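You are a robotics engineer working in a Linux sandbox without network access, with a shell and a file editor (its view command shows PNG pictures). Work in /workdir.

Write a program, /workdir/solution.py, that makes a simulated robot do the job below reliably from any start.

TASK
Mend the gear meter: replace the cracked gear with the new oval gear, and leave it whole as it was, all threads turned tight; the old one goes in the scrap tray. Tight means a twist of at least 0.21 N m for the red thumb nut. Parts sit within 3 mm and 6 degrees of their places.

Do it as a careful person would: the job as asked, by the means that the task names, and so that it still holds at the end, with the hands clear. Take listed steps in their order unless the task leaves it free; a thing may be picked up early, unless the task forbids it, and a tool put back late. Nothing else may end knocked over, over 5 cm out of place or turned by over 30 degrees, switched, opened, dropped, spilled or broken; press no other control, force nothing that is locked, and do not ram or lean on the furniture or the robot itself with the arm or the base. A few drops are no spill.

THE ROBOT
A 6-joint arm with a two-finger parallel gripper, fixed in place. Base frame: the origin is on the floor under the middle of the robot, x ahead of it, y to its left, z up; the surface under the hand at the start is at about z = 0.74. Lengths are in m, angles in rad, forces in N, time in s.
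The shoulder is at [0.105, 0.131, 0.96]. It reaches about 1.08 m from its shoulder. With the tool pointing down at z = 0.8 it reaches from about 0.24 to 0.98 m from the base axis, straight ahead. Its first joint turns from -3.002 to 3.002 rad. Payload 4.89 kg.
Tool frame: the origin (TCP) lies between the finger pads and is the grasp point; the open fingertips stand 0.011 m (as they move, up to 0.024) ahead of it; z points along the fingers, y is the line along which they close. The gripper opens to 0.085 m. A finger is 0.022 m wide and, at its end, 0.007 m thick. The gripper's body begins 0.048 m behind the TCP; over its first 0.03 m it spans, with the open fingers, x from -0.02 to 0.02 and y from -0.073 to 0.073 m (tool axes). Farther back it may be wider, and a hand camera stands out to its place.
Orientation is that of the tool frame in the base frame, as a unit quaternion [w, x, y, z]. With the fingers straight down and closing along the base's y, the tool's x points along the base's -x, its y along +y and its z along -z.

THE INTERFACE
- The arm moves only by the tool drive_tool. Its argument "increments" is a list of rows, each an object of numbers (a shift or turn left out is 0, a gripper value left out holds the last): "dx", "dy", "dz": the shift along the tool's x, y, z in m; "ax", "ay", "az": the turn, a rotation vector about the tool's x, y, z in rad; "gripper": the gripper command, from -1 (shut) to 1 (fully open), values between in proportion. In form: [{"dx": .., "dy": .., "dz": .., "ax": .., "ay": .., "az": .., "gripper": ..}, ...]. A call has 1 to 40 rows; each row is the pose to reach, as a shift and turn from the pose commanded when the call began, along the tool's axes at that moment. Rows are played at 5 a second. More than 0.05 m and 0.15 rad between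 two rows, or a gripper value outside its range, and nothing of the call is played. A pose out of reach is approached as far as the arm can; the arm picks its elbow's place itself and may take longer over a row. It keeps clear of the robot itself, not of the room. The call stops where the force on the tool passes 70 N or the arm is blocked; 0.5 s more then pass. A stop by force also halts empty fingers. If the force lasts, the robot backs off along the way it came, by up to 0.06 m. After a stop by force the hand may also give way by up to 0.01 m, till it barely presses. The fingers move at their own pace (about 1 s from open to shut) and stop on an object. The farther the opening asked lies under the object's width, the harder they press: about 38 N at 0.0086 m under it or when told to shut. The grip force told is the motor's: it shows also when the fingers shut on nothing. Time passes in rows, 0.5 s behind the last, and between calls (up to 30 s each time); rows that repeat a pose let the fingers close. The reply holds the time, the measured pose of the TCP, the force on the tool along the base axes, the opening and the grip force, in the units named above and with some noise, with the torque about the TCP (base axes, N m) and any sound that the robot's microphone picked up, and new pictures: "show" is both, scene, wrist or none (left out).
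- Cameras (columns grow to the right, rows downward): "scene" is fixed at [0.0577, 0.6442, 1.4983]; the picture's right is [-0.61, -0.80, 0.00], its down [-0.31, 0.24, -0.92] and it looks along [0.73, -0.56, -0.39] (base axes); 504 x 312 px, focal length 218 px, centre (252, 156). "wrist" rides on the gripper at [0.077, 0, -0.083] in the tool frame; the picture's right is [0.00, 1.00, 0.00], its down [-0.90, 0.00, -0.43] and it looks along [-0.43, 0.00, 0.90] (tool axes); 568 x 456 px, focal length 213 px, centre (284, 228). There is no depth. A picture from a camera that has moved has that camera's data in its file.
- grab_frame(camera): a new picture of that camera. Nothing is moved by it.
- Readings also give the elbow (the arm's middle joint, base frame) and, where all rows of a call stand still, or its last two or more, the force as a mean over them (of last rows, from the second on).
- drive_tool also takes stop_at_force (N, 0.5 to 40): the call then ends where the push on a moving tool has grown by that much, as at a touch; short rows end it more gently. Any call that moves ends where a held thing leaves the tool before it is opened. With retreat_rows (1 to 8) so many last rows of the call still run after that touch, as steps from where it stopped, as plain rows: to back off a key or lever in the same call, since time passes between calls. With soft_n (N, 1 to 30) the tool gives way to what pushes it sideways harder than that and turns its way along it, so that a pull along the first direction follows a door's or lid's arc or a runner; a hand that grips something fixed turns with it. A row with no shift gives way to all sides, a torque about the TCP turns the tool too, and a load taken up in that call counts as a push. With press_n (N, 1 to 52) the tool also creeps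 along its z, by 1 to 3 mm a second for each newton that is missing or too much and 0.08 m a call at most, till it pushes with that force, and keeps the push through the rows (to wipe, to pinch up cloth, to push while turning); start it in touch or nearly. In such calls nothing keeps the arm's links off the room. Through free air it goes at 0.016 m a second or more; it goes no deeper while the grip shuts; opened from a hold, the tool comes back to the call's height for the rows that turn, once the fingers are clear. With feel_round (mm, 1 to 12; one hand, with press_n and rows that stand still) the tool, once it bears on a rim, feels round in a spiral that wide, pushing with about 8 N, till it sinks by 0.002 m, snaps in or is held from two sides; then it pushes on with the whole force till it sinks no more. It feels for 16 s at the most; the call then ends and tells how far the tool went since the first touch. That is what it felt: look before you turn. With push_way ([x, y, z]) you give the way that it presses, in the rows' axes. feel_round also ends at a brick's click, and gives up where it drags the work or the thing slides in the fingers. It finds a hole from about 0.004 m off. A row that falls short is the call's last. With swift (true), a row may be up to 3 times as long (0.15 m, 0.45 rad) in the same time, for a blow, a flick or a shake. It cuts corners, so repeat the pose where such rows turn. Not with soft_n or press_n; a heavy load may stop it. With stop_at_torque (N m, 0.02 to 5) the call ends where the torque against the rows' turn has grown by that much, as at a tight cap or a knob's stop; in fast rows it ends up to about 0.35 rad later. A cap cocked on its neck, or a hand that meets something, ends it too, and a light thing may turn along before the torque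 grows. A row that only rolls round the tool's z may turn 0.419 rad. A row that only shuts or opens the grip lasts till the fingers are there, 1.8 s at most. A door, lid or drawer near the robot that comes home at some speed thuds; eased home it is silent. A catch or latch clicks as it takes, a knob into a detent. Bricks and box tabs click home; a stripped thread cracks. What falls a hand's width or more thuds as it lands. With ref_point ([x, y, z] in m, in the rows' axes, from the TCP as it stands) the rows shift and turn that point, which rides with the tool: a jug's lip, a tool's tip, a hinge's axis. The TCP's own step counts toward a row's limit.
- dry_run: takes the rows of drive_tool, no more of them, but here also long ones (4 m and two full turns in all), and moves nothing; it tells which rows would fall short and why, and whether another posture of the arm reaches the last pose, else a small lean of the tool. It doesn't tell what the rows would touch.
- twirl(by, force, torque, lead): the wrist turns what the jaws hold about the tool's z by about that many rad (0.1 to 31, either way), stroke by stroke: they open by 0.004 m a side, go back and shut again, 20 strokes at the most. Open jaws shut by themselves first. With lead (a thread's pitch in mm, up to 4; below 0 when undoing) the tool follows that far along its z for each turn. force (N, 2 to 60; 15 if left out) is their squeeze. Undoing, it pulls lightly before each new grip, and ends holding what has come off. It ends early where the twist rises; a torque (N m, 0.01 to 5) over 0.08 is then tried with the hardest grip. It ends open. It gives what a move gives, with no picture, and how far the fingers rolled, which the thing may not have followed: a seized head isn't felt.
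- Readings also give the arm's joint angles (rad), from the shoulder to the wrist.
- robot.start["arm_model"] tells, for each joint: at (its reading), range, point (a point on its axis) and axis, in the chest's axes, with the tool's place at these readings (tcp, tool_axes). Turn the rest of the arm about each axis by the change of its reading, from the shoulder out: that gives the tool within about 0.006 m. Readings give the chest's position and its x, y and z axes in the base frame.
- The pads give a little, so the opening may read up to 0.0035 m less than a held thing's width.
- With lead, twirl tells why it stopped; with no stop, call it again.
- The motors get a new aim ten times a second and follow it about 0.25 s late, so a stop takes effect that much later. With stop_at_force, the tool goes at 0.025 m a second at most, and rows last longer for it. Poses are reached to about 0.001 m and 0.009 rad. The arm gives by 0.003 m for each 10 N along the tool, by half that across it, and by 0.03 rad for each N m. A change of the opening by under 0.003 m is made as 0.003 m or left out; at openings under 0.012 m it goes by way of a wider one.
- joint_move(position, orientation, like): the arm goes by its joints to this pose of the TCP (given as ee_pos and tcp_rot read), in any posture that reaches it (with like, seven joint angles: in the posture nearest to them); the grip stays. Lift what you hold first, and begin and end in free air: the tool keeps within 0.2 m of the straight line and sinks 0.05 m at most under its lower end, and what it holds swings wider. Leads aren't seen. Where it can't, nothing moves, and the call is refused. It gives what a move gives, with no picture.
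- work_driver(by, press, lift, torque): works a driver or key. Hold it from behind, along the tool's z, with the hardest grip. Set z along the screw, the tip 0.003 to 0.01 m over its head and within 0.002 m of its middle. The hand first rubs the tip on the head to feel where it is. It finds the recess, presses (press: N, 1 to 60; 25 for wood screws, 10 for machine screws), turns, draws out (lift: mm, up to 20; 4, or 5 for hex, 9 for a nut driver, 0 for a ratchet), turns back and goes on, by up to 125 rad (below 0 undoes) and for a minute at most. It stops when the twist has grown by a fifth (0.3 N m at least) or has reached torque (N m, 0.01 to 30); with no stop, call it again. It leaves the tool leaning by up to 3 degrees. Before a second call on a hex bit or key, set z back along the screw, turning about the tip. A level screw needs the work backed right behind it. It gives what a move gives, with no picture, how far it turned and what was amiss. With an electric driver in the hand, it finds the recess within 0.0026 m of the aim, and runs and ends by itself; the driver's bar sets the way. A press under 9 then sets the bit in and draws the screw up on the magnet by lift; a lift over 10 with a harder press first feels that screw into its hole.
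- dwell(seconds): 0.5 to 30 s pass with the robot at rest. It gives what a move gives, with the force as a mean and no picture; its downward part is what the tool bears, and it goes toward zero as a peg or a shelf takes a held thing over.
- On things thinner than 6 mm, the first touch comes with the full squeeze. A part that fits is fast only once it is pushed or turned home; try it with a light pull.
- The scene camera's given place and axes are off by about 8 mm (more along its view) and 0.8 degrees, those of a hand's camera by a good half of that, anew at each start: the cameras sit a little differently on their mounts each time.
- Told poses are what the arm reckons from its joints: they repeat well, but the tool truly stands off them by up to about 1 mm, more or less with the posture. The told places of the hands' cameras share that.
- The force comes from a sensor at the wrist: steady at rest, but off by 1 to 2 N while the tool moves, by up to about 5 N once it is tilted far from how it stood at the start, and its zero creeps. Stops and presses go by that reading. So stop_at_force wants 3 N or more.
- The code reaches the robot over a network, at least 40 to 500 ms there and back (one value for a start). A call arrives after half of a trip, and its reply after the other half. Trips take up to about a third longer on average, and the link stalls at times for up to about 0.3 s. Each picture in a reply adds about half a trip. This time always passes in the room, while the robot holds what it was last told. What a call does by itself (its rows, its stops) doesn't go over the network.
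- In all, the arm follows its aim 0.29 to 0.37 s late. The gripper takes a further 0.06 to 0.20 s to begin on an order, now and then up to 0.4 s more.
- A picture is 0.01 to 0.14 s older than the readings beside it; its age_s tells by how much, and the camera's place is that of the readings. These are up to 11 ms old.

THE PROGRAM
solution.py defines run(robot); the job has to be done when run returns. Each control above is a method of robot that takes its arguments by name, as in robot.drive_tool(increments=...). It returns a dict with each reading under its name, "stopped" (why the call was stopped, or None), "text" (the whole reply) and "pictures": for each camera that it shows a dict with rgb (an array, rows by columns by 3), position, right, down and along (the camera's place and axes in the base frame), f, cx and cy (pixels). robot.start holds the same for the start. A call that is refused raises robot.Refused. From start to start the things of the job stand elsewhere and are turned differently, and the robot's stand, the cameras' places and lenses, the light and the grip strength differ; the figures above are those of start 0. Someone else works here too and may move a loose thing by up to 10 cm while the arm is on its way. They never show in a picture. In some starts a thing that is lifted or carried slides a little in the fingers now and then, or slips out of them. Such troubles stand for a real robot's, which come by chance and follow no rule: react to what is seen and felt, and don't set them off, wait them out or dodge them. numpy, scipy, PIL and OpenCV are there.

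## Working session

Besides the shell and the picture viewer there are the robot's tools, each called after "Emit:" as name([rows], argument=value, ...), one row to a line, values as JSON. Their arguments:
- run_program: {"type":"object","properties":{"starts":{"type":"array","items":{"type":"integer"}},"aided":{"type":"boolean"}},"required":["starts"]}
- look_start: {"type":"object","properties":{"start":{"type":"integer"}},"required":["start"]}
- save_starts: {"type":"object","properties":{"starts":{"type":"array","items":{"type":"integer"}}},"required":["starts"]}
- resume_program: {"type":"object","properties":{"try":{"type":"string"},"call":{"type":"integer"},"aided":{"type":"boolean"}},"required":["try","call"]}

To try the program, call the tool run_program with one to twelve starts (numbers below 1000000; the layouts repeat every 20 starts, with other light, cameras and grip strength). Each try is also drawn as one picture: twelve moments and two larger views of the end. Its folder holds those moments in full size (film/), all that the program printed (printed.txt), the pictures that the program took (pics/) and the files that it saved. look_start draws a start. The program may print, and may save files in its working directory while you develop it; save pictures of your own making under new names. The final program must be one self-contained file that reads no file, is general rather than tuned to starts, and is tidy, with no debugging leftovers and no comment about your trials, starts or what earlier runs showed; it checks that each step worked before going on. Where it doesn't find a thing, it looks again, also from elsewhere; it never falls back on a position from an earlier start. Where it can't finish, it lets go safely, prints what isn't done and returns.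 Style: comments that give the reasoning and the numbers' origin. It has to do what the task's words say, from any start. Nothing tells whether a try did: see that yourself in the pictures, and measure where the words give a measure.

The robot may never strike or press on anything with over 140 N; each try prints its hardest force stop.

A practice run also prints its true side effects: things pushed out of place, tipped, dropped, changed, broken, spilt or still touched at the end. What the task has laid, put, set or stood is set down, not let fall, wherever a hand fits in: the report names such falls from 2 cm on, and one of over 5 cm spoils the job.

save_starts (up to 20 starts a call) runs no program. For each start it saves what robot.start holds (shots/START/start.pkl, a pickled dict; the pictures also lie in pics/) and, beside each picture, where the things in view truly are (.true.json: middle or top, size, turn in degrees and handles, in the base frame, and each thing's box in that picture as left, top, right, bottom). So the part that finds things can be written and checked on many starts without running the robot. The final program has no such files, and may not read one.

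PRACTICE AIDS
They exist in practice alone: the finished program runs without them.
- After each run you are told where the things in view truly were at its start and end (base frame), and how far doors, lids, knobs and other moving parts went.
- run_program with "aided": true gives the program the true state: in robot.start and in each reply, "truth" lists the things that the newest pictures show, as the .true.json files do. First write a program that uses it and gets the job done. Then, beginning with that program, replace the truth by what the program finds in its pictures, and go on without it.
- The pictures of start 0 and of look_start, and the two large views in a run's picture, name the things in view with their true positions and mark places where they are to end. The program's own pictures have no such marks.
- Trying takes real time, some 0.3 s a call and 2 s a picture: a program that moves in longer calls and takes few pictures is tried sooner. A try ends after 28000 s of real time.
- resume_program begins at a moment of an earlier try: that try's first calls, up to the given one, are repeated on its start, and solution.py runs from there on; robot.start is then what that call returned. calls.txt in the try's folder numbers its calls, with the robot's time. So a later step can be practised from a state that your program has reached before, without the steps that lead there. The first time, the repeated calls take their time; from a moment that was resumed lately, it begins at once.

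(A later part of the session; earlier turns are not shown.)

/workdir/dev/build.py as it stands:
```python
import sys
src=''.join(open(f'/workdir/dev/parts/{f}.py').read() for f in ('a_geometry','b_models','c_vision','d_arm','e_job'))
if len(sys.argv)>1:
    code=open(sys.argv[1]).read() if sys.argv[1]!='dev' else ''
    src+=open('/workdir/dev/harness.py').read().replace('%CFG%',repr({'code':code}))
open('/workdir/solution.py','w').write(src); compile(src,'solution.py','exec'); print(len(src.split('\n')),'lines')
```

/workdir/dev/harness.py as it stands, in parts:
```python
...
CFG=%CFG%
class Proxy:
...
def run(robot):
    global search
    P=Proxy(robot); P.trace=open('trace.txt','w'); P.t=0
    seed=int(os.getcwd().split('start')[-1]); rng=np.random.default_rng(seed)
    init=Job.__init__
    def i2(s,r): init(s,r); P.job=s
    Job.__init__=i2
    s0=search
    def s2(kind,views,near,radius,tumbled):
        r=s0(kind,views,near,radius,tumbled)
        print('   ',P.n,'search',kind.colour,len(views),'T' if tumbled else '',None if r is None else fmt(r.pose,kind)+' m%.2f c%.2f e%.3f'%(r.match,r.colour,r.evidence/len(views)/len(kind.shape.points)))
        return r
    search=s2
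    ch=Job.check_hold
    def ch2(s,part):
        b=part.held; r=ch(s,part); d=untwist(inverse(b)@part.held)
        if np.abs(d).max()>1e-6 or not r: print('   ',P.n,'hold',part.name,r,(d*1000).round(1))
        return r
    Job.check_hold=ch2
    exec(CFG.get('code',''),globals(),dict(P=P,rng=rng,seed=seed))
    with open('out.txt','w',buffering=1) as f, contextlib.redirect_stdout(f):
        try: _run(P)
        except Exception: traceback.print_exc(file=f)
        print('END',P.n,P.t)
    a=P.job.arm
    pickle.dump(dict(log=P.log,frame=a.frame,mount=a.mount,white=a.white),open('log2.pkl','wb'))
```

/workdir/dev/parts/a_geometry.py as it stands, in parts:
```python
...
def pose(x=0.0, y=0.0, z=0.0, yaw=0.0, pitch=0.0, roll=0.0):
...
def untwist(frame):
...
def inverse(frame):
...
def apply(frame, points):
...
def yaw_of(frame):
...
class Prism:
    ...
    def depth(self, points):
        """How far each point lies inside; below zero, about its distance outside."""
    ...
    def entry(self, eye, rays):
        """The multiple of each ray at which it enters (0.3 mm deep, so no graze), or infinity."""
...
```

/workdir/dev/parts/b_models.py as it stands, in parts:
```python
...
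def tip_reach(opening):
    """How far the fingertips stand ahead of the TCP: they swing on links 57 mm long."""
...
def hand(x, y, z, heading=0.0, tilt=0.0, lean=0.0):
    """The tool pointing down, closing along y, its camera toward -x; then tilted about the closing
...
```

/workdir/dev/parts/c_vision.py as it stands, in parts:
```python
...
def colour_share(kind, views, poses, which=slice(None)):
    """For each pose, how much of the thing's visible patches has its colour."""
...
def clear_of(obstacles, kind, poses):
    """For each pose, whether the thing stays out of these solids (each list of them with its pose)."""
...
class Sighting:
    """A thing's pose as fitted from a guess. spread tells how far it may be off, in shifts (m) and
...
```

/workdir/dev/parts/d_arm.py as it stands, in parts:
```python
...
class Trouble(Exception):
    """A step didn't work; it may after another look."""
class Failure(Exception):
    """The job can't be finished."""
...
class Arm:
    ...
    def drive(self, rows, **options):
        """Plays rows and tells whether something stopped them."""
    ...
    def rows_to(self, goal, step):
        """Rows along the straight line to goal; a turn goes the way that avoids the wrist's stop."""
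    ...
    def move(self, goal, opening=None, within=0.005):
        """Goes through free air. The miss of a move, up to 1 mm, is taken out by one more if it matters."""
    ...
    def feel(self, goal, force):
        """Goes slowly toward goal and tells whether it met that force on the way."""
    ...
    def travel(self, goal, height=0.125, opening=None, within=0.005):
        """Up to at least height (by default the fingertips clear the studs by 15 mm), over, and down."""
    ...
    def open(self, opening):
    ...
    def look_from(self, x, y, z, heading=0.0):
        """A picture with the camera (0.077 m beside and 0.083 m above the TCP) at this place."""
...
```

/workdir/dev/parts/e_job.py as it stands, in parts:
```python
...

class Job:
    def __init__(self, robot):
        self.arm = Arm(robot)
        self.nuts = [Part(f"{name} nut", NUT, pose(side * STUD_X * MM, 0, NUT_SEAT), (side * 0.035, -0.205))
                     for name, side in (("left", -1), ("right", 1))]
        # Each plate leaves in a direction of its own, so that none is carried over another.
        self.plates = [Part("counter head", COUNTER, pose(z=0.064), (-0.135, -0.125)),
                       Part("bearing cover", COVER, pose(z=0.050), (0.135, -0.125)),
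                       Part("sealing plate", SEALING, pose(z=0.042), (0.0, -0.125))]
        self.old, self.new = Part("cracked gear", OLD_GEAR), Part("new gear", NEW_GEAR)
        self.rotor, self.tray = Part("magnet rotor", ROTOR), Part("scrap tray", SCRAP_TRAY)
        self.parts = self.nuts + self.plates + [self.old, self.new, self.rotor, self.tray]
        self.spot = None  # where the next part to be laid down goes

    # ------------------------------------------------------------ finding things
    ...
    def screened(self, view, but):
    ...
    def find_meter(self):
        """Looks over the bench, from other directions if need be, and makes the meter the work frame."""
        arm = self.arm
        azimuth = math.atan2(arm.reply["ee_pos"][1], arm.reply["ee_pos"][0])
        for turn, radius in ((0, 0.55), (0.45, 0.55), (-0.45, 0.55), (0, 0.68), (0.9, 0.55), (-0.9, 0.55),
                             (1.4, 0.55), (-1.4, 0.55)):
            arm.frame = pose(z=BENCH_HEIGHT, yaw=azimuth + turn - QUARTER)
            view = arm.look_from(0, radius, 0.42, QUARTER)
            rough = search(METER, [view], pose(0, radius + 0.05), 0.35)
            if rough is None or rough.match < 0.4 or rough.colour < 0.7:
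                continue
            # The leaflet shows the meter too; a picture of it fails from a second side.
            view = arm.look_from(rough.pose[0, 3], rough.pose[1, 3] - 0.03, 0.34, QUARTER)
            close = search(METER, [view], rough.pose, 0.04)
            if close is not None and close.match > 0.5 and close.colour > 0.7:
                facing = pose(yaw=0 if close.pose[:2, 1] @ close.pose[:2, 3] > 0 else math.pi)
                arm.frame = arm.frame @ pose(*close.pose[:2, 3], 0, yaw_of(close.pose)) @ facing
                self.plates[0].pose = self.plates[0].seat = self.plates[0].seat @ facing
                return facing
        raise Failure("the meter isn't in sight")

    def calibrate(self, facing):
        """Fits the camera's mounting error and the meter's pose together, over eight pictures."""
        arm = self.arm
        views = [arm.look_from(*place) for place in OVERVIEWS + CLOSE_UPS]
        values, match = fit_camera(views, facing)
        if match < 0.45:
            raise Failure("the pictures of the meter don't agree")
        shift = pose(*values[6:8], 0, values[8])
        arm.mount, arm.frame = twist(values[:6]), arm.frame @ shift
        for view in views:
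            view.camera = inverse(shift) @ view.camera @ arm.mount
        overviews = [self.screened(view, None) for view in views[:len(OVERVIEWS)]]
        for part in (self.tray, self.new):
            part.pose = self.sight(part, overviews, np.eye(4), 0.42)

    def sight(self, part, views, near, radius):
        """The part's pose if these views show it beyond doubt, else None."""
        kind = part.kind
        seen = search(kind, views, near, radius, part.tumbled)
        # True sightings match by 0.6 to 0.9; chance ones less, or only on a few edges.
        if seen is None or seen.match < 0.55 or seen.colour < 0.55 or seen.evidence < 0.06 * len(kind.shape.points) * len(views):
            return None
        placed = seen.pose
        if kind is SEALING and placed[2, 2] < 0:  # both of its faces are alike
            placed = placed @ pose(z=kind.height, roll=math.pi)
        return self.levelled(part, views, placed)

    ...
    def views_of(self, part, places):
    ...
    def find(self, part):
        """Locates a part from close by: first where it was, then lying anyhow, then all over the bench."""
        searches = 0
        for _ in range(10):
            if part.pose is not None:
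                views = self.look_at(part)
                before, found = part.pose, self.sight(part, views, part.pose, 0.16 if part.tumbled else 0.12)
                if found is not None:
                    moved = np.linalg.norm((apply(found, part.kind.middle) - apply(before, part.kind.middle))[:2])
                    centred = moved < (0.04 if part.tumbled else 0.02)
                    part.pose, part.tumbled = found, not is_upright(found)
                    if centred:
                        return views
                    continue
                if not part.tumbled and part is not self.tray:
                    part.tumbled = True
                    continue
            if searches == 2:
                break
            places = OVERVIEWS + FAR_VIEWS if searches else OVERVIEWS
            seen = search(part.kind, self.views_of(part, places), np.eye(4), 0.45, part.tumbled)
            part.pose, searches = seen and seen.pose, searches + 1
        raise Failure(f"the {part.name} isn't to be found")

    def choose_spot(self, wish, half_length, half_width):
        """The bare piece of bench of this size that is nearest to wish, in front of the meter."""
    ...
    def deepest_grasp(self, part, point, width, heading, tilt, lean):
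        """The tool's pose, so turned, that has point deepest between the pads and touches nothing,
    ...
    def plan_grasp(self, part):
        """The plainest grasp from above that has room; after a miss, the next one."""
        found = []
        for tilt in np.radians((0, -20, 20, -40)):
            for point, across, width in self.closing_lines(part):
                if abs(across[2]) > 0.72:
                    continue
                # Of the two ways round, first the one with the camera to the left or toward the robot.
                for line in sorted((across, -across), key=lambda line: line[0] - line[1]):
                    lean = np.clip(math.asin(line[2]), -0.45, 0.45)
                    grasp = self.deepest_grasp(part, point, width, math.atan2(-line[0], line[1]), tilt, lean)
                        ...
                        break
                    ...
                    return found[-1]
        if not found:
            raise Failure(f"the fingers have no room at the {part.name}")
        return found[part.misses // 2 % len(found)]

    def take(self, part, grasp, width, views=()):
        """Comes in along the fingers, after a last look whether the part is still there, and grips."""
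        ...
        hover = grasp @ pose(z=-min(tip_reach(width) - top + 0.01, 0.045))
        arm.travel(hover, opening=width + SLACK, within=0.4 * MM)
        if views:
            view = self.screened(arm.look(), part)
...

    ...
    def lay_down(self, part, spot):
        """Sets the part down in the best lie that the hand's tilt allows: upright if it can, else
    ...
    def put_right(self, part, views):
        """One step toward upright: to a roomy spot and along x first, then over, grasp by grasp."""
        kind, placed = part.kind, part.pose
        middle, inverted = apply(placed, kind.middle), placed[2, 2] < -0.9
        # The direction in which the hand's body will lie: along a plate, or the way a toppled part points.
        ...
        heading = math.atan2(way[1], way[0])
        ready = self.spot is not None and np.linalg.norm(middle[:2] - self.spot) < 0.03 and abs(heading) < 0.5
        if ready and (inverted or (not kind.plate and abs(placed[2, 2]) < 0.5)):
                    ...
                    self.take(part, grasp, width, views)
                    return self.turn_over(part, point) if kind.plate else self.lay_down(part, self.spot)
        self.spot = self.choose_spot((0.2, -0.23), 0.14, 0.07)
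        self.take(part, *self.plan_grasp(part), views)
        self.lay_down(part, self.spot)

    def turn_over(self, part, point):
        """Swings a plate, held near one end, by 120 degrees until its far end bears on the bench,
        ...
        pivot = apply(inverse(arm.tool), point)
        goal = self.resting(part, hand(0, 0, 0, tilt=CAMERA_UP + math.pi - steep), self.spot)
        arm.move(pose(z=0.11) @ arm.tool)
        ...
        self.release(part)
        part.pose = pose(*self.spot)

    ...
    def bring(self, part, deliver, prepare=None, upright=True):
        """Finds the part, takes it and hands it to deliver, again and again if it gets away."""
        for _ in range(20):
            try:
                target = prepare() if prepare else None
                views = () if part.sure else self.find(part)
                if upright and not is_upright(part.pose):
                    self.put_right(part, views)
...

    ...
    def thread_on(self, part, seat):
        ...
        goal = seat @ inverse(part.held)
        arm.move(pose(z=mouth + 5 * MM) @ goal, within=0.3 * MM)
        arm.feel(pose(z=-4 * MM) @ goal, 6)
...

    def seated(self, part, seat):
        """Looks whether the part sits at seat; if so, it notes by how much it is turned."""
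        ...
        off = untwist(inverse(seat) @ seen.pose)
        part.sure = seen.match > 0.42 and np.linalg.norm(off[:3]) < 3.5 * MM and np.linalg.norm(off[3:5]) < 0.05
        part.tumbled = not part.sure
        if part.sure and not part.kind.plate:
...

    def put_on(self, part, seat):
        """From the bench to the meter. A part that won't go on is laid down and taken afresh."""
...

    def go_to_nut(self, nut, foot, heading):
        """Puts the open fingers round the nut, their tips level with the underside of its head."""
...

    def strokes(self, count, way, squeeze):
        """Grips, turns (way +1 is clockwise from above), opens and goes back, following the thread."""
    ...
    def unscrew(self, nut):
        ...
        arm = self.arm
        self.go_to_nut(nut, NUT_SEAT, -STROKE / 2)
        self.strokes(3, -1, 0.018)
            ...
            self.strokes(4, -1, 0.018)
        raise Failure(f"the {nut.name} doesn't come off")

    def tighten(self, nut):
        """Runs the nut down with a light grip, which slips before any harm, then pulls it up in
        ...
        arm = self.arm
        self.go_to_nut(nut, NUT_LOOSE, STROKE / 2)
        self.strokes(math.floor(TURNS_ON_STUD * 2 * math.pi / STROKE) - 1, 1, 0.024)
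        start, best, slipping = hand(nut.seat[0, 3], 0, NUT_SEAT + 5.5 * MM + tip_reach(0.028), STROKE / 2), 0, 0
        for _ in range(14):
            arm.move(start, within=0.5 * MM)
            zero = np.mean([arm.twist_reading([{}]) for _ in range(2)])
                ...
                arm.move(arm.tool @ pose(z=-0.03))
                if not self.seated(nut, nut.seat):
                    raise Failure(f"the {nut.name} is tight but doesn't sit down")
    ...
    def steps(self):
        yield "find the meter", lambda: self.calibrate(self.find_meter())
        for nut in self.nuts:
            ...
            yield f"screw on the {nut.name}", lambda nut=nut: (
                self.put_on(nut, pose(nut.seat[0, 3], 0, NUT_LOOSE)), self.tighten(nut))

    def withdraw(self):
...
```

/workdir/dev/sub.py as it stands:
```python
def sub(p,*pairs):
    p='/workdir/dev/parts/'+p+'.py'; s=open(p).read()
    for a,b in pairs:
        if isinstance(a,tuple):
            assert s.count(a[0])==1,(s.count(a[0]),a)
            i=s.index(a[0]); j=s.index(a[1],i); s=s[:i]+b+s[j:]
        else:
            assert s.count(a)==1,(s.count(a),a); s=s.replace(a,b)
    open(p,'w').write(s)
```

```bash
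cd /workdir && cat > /tmp/e.py <<'E'
exec(open('/workdir/dev/sub.py').read())
sub('e_job',
('''pose(side * STUD_X * MM, 0, NUT_SEAT), (side * 0.035, -0.205))
                     for name, side in (("left", -1), ("right", 1))]
''','''pose(side * STUD_X * MM, 0, NUT_LOOSE), (side * 0.035, -0.205))
                     for name, side in (("left", -1), ("right", 1))]
        for nut in self.nuts:
            nut.pose = screwed_down(nut)
'''),
('''class Job:
''','''def screwed_down(nut):
    return pose(nut.seat[0, 3], 0, NUT_SEAT)


class Job:
'''),
('''        self.spot = None  # where the next part to be laid down goes
''','''        self.roomy_spot = None  # where a tumbled part was taken to be turned up
        self.first_views = []  # the bench before anything was laid on it
'''),
(('''                facing = pose(yaw=0 if''','''        shift = pose(*values[6:8]'''),'''                facing = pose(yaw=0 if close.pose[:2, 1] @ close.pose[:2, 3] > 0 else math.pi)
                arm.frame = arm.frame @ pose(*close.pose[:2, 3], 0, yaw_of(close.pose)) @ facing
                if self.calibrate(facing):
                    return
        raise Failure("the meter isn't in sight")

    def calibrate(self, facing):
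        """Fits the camera's mounting error and the meter's pose together, over eight pictures.
        facing is the half turn, if any, that the counter head's display makes in the work frame."""
        arm = self.arm
        views = [arm.look_from(*place) for place in OVERVIEWS + CLOSE_UPS]
        values, match = fit_camera(views, facing)
        if match < 0.5:
            return False
        self.plates[0].pose = self.plates[0].seat = self.plates[0].seat @ facing
'''),
(('''        overviews = [self.screened''','''        # True sightings match'''),'''        self.first_views = [self.screened(view, None) for view in views[:len(OVERVIEWS)]]
        for part in (self.tray, self.new):
            part.pose = self.sight(part, self.first_views, np.eye(4), 0.42)
        return True

    def search(self, part, views, near, radius):
        """Searches for the part, but not inside other things. Far afield, a part of the meter also
        isn't where its colour was from the start: leads, plugs and the leaflet share those colours."""
        obstacles, kind = self.obstacles(part), part.kind
        stranger = radius > 0.2 and kind in (NUT, SEALING, COUNTER, OLD_GEAR)

        def possible(poses):
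            clear = clear_of(obstacles, kind, poses)
            return clear & (colour_share(kind, self.first_views, poses) < 0.5) if stranger else clear

        return search(kind, views, near, radius, part.tumbled, possible)

    def sight(self, part, views, near, radius):
        """The part's pose if these views show it beyond doubt, else None."""
        kind = part.kind
        seen = self.search(part, views, near, radius)
'''),
('''        if seen is None or seen.match < 0.55 or seen.colour < 0.55 or seen.evidence < 0.06 * len(kind.shape.points) * len(views):
''','''        least_evidence = 0.05 * len(kind.shape.points) * len(views)
        if seen is None or seen.match < 0.52 or seen.colour < 0.55 or seen.evidence < least_evidence:
'''),
('''        searches = 0
''','''        near_seat = part.tumbled and part.seat is not None and np.linalg.norm((part.pose - part.seat)[:2, 3]) < 0.02
        if near_seat and self.seated(part, part.seat):  # it may have slid back down its studs
            return ()
        searches = 0
'''),
('seen = search(part.kind, self.views_of(part, places), np.eye(4), 0.45, part.tumbled)','seen = self.search(part, self.views_of(part, places), np.eye(4), 0.45)'),
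('''        if not found:
            raise Failure(f"the fingers have no room at the {part.name}")
        return found[part.misses // 2 % len(found)]
''','''        if not found or part.misses >= 6:
            self.rake(part)
            raise Trouble("the fingers had no room, so it was drawn out")
        return found[part.misses // 2 % len(found)]

    def rake(self, part):
        """Drags a part 4 cm toward open bench, with the shut fingertips pressed on its top."""
        arm, solids = self.arm, part.kind.shape.solids
        middle = apply(part.pose, part.kind.middle)
        back, down = inverse(part.pose), np.array([[0, 0, -1.0]])
        top = middle + (0, 0, 1 - min(solid.entry(apply(back, middle + (0, 0, 1)), down @ part.pose[:3, :3])[0]
                                      for solid in solids))
        angles = np.arange(12) * math.pi / 6
        ways = 0.04 * np.c_[np.cos(angles), np.sin(angles), 0 * angles]
        way = ways[np.argmin(np.max([solid.depth(apply(inverse(placed), middle + ways))
                                     for solids, placed in self.obstacles(part) for solid in solids], axis=0))]
        for tilt in np.radians((0, -20, -40)):
            for heading in math.atan2(way[1], way[0]) + np.array([0, QUARTER, -QUARTER, math.pi]):
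                touch = self.deepest_grasp(part, top + (0, 0, 5 * MM), 0.0, heading, tilt, 0)
                if touch is not None:
                    arm.travel(pose(z=0.015) @ touch, opening=0.0)
                    part.tumbled, part.sure, part.misses = True, False, 0
                    if arm.feel(pose(z=-0.012) @ touch, 5):
                        arm.drive(arm.rows_to(pose(*way) @ arm.tool, 3 * MM), press_n=6)
                    return
        raise Failure(f"the fingers can't get at the {part.name}")
'''),
('self.spot is not None and np.linalg.norm(middle[:2] - self.spot) < 0.03 and abs(heading) < 0.5','spot is not None and np.linalg.norm(middle[:2] - spot) < 0.03 and abs(heading) < 0.5'),
('        kind, placed = part.kind, part.pose\n','        kind, placed, spot = part.kind, part.pose, self.roomy_spot\n'),
('self.turn_over(part, point) if kind.plate else self.lay_down(part, self.spot)','self.turn_over(part, point, spot) if kind.plate else self.lay_down(part, spot)'),
('''        self.spot = self.choose_spot((0.2, -0.23), 0.14, 0.07)
        self.take(part, *self.plan_grasp(part), views)
        self.lay_down(part, self.spot)
''','''        self.roomy_spot = self.choose_spot((0.2, -0.23), 0.14, 0.07)
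        self.take(part, *self.plan_grasp(part), views)
        self.lay_down(part, self.roomy_spot)
'''),
('def turn_over(self, part, point):','def turn_over(self, part, point, spot):'),
('math.pi - steep), self.spot)','math.pi - steep), spot)'),('pose(*self.spot)','pose(*spot)'),
('''        for _ in range(20):
            try:
''','''        off_the_meter = not part.sure
        for _ in range(20):
            try:
'''),
('''                if upright and not is''','''                if off_the_meter and part.sure:  # it fell into its place
                    return
                if upright and not is'''),
('''        part.sure = seen.match > 0.42 and np.linalg.norm(off[:3]) < 3.5 * MM and np.linalg.norm(off[3:5]) < 0.05
''','''        part.sure = (seen.match > 0.42 and seen.colour > 0.3
                     and np.linalg.norm(off[:3]) < 3.5 * MM and np.linalg.norm(off[3:5]) < 0.05)
'''),
(('''        for _ in range(10):
            level = arm.tool''','''        raise Failure(f"the {nut.name} doesn't come off")'''),'''        for _ in range(8):
            arm.move(nut_grasp(nut.seat, -STROKE / 2))
            arm.drive([{"gripper": -1}] * 2)
            before = arm.reply["force"][2]
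            arm.drive([{"dz": -3 * MM}] * 4)  # the arm gives, so a fast nut pulls back with about 10 N
            free = before - arm.reply["force"][2] < 4
            arm.drive([{"dz": 3 * MM}] * 2)
            arm.open(0.034)
            if free:
                nut.pose = nut.seat
                return
            self.strokes(4, -1, 0.018)
'''),
(('''    def go_to_nut''','''    def strokes'''),'''    def go_to_nut(self, nut, heading):
        goal = nut_grasp(nut.pose, heading)
        self.arm.travel(pose(z=0.014) @ goal, opening=0.034, within=0.5 * MM)
        if self.arm.feel(goal, 6):
            raise Failure(f"the fingers don't get round the {nut.name}")
        self.arm.move(goal, within=0.7 * MM)

'''),
('''class Job:
''','''def nut_grasp(placed, heading):
    """The fingers round a nut on its stud, their tips level with the underside of its head."""
    return hand(*placed[:2, 3], placed[2, 3] + 5.5 * MM + tip_reach(0.028), heading)


class Job:
'''),
('self.go_to_nut(nut, NUT_SEAT, -STROKE / 2)','self.go_to_nut(nut, -STROKE / 2)'),
('self.go_to_nut(nut, NUT_LOOSE, STROKE / 2)','self.go_to_nut(nut, STROKE / 2)'),
('start, best, slipping = hand(nut.seat[0, 3], 0, NUT_SEAT + 5.5 * MM + tip_reach(0.028), STROKE / 2), 0, 0','start, best, slipping = nut_grasp(screwed_down(nut), STROKE / 2), 0, 0'),
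('arm.move(start, within=0.5 * MM)','arm.move(start, within=0.7 * MM)'),
('self.seated(nut, nut.seat):','self.seated(nut, screwed_down(nut)):'),
('lambda: self.calibrate(self.find_meter())','self.find_meter'),
('''(
                self.put_on(nut, pose(nut.seat[0, 3], 0, NUT_LOOSE)), self.tighten(nut))''','(self.put_on(nut, nut.seat), self.tighten(nut))'),
('within=0.4 * MM)\n        if views','within=0.7 * MM)\n        if views'),
('within=0.3 * MM)','within=0.5 * MM)'),
)
s=open('/workdir/dev/harness.py').read()
s=s.replace('def s2(kind,views,near,radius,tumbled):\n        r=s0(kind,views,near,radius,tumbled)','def s2(kind,views,near,radius,tumbled=False,*a):\n        r=s0(kind,views,near,radius,tumbled,*a)\n        if radius==0.03: return r')
s=s.replace("    exec(CFG","""    se=Job.seated
    def se2(s,part,seat):
        S=Sighting.__init__; got=[]
        def i3(x,*a): S(x,*a); got.append(x)
        Sighting.__init__=i3
        try: r=se(s,part,seat)
        finally: Sighting.__init__=S
        print('   ',P.n,'seated',part.name,r,(untwist(inverse(seat)@got[-1].pose)*1000).round(1).tolist(),'m%.2f c%.2f'%(got[-1].match,got[-1].colour)); return r
    Job.seated=se2
    global fit_camera
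    fc=fit_camera
    def fc2(*a):
        r=fc(*a); print('    cal',(r[0]*1000).round(1).tolist(),round(r[1],2),((P.job.arm.frame@pose(*r[0][6:8]))[:2,3]*1000).round(1)); return r
    fit_camera=fc2
    exec(CFG""")
open('/workdir/dev/harness.py','w').write(s)
E
python3 /tmp/e.py && python3 dev/build.py dev
```

```text
1414 lines
```

Emit:
run_program(starts=[101,102,23,36])

```text
start 101: the program ran to its end; ended at 960 s after 372 calls; force stops 0; side effects: none; picture: runs/016_start101/film.png
truly, at the start (base frame, m): oval gear middle [0.585, 0.055, 0.755], turned -89.0 degrees; sealing plate middle [0.72, -0.06, 0.786], turned -90.0 degrees; bearing cover middle [0.72, -0.06, 0.797], turned -90.0 degrees; counter head middle [0.72, -0.06, 0.814], turned -90.0 degrees; red thumb nut middle [0.72, -0.015, 0.818], turned -90.0 degrees; red thumb nut middle [0.72, -0.105, 0.818], turned -90.0 degrees; scrap tray top [0.77, -0.275, 0.744], turned -90.0 degrees; scrap tray middle [0.77, -0.275, 0.751], turned -90.0 degrees; red lead middle [0.651, -0.492, 0.743]; red plug middle [0.758, -0.46, 0.746], turned -90.0 degrees
truly, at the end (base frame, m): sealing plate middle [0.721, -0.06, 0.786], turned -90.0 degrees; bearing cover middle [0.721, -0.059, 0.797], turned -90.0 degrees; counter head middle [0.721, -0.06, 0.814], turned -90.0 degrees; red thumb nut middle [0.72, -0.015, 0.818], turned -87.0 degrees; red thumb nut middle [0.515, -0.094, 0.748], turned -34.0 degrees; cracked gear middle [0.771, -0.275, 0.759], turned -90.0 degrees; scrap tray top [0.77, -0.275, 0.744], turned -90.0 degrees; green spares tray middle [0.77, 0.145, 0.745], turned -90.0 degrees; gear meter leaflet middle [0.957, -0.167, 0.873], turned -88.0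 degrees; scrap tray middle [0.77, -0.275, 0.751], turned -90.0 degrees; spanner middle [0.46, 0.095, 0.744], turned -87.0 degrees

start 102: the program ran to its end; ended at 1117 s after 458 calls; force stops 0; side effects: none; picture: runs/016_start102/film.png
truly, at the start (base frame, m): oval gear middle [0.58, 0.163, 0.759], turned -51.0 degrees; sealing plate middle [0.62, -0.06, 0.786], turned -90.0 degrees; bearing cover middle [0.62, -0.06, 0.797], turned -90.0 degrees; counter head middle [0.62, -0.06, 0.814], turned -90.0 degrees; red thumb nut middle [0.62, -0.015, 0.818], turned -90.0 degrees; red thumb nut middle [0.62, -0.105, 0.818], turned -90.0 degrees; scrap tray top [0.67, -0.275, 0.744], turned -90.0 degrees; spanner middle [0.36, 0.095, 0.744], turned -87.0 degrees; green spares tray middle [0.556, 0.177, 0.745], turned -85.0 degrees
truly, at the end (base frame, m): sealing plate middle [0.62, -0.06, 0.786], turned -90.0 degrees; bearing cover middle [0.62, -0.06, 0.797], turned -90.0 degrees; counter head middle [0.62, -0.06, 0.814], turned -90.0 degrees; red thumb nut middle [0.62, -0.015, 0.818], turned -26.0 degrees; red thumb nut middle [0.62, -0.105, 0.818], turned -45.0 degrees; cracked gear middle [0.671, -0.276, 0.759], turned -90.0 degrees; scrap tray top [0.67, -0.275, 0.744], turned -90.0 degrees; scrap tray middle [0.67, -0.275, 0.751], turned -90.0 degrees; gear meter leaflet middle [0.861, 0.059, 0.873], turned -83.0 degrees; green spares tray middle [0.556, 0.177, 0.745], turned -85.0 degrees; spanner middle [0.36, 0.095, 0.744], turned -87.0 degrees; red plug middle [0.658, -0.46, 0.746], turned -90.0 degrees; red lead middle [0.551, -0.492, 0.743]

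start 23: the program ran to its end; ended at 1537 s after 574 calls; force stops 0; side effects: none; picture: runs/016_start23/film.png
truly, at the start (base frame, m): oval gear middle [0.648, -0.001, 0.755], turned -127.0 degrees; sealing plate middle [0.77, -0.06, 0.786], turned -90.0 degrees; bearing cover middle [0.77, -0.06, 0.797], turned -90.0 degrees; counter head middle [0.77, -0.06, 0.814], turned -90.0 degrees; red thumb nut middle [0.77, -0.015, 0.818], turned -90.0 degrees; red thumb nut middle [0.77, -0.105, 0.818], turned -90.0 degrees; scrap tray top [0.82, -0.275, 0.744], turned -90.0 degrees; spanner middle [0.51, 0.095, 0.744], turned -87.0 degrees
truly, at the end (base frame, m): sealing plate middle [0.77, -0.06, 0.786], turned -91.0 degrees; bearing cover middle [0.771, -0.06, 0.797], turned -90.0 degrees; counter head middle [0.77, -0.06, 0.814], turned -90.0 degrees; red thumb nut middle [0.77, -0.015, 0.818], turned -25.0 degrees; red thumb nut middle [0.77, -0.105, 0.818], turned -13.0 degrees; cracked gear middle [0.821, -0.275, 0.759], turned -90.0 degrees; scrap tray top [0.82, -0.275, 0.744], turned -90.0 degrees; gear meter leaflet middle [0.994, -0.078, 0.873], turned -88.0 degrees; scrap tray middle [0.82, -0.275, 0.751], turned -90.0 degrees; green spares tray middle [0.82, 0.145, 0.745], turned -90.0 degrees; spanner middle [0.51, 0.095, 0.744], turned -87.0 degrees; red plug middle [0.808, -0.46, 0.746], turned -90.0 degrees; red lead middle [0.701, -0.492, 0.743]

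start 36: the program ran to its end; ended at 1114 s after 440 calls; force stops 0; side effects: none; picture: runs/016_start36/film.png
truly, at the start (base frame, m): oval gear middle [-0.019, 0.66, 0.755], turned -64.0 degrees; sealing plate middle [0.06, 0.57, 0.786], turned 0.0 degrees; bearing cover middle [0.06, 0.57, 0.797], turned 0.0 degrees; counter head middle [0.06, 0.57, 0.814], turned 0.0 degrees; red thumb nut middle [0.015, 0.57, 0.818], turned 0.0 degrees; red thumb nut middle [0.105, 0.57, 0.818], turned 0.0 degrees; scrap tray top [0.275, 0.62, 0.744], turned 0.0 degrees; red lead middle [0.492, 0.501, 0.743]
truly, at the end (base frame, m): sealing plate middle [0.06, 0.57, 0.786], turned 0.0 degrees; bearing cover middle [0.06, 0.571, 0.797], turned 0.0 degrees; counter head middle [0.06, 0.57, 0.814], turned 0.0 degrees; red thumb nut middle [0.015, 0.57, 0.818], turned 10.0 degrees; red thumb nut middle [0.105, 0.57, 0.818], turned 41.0 degrees; cracked gear middle [0.276, 0.62, 0.759], turned 13.0 degrees; scrap tray top [0.275, 0.62, 0.744], turned 0.0 degrees; scrap tray middle [0.275, 0.62, 0.751], turned 0.0 degrees; gear meter leaflet middle [0.14, 0.841, 0.873], turned -7.0 degrees; green spares tray middle [-0.145, 0.62, 0.745], turned 0.0 degrees; spanner middle [-0.095, 0.31, 0.744], turned 3.0 degrees; red plug middle [0.46, 0.608, 0.746], turned 0.0 degrees; red lead middle [0.492, 0.501, 0.743]
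```

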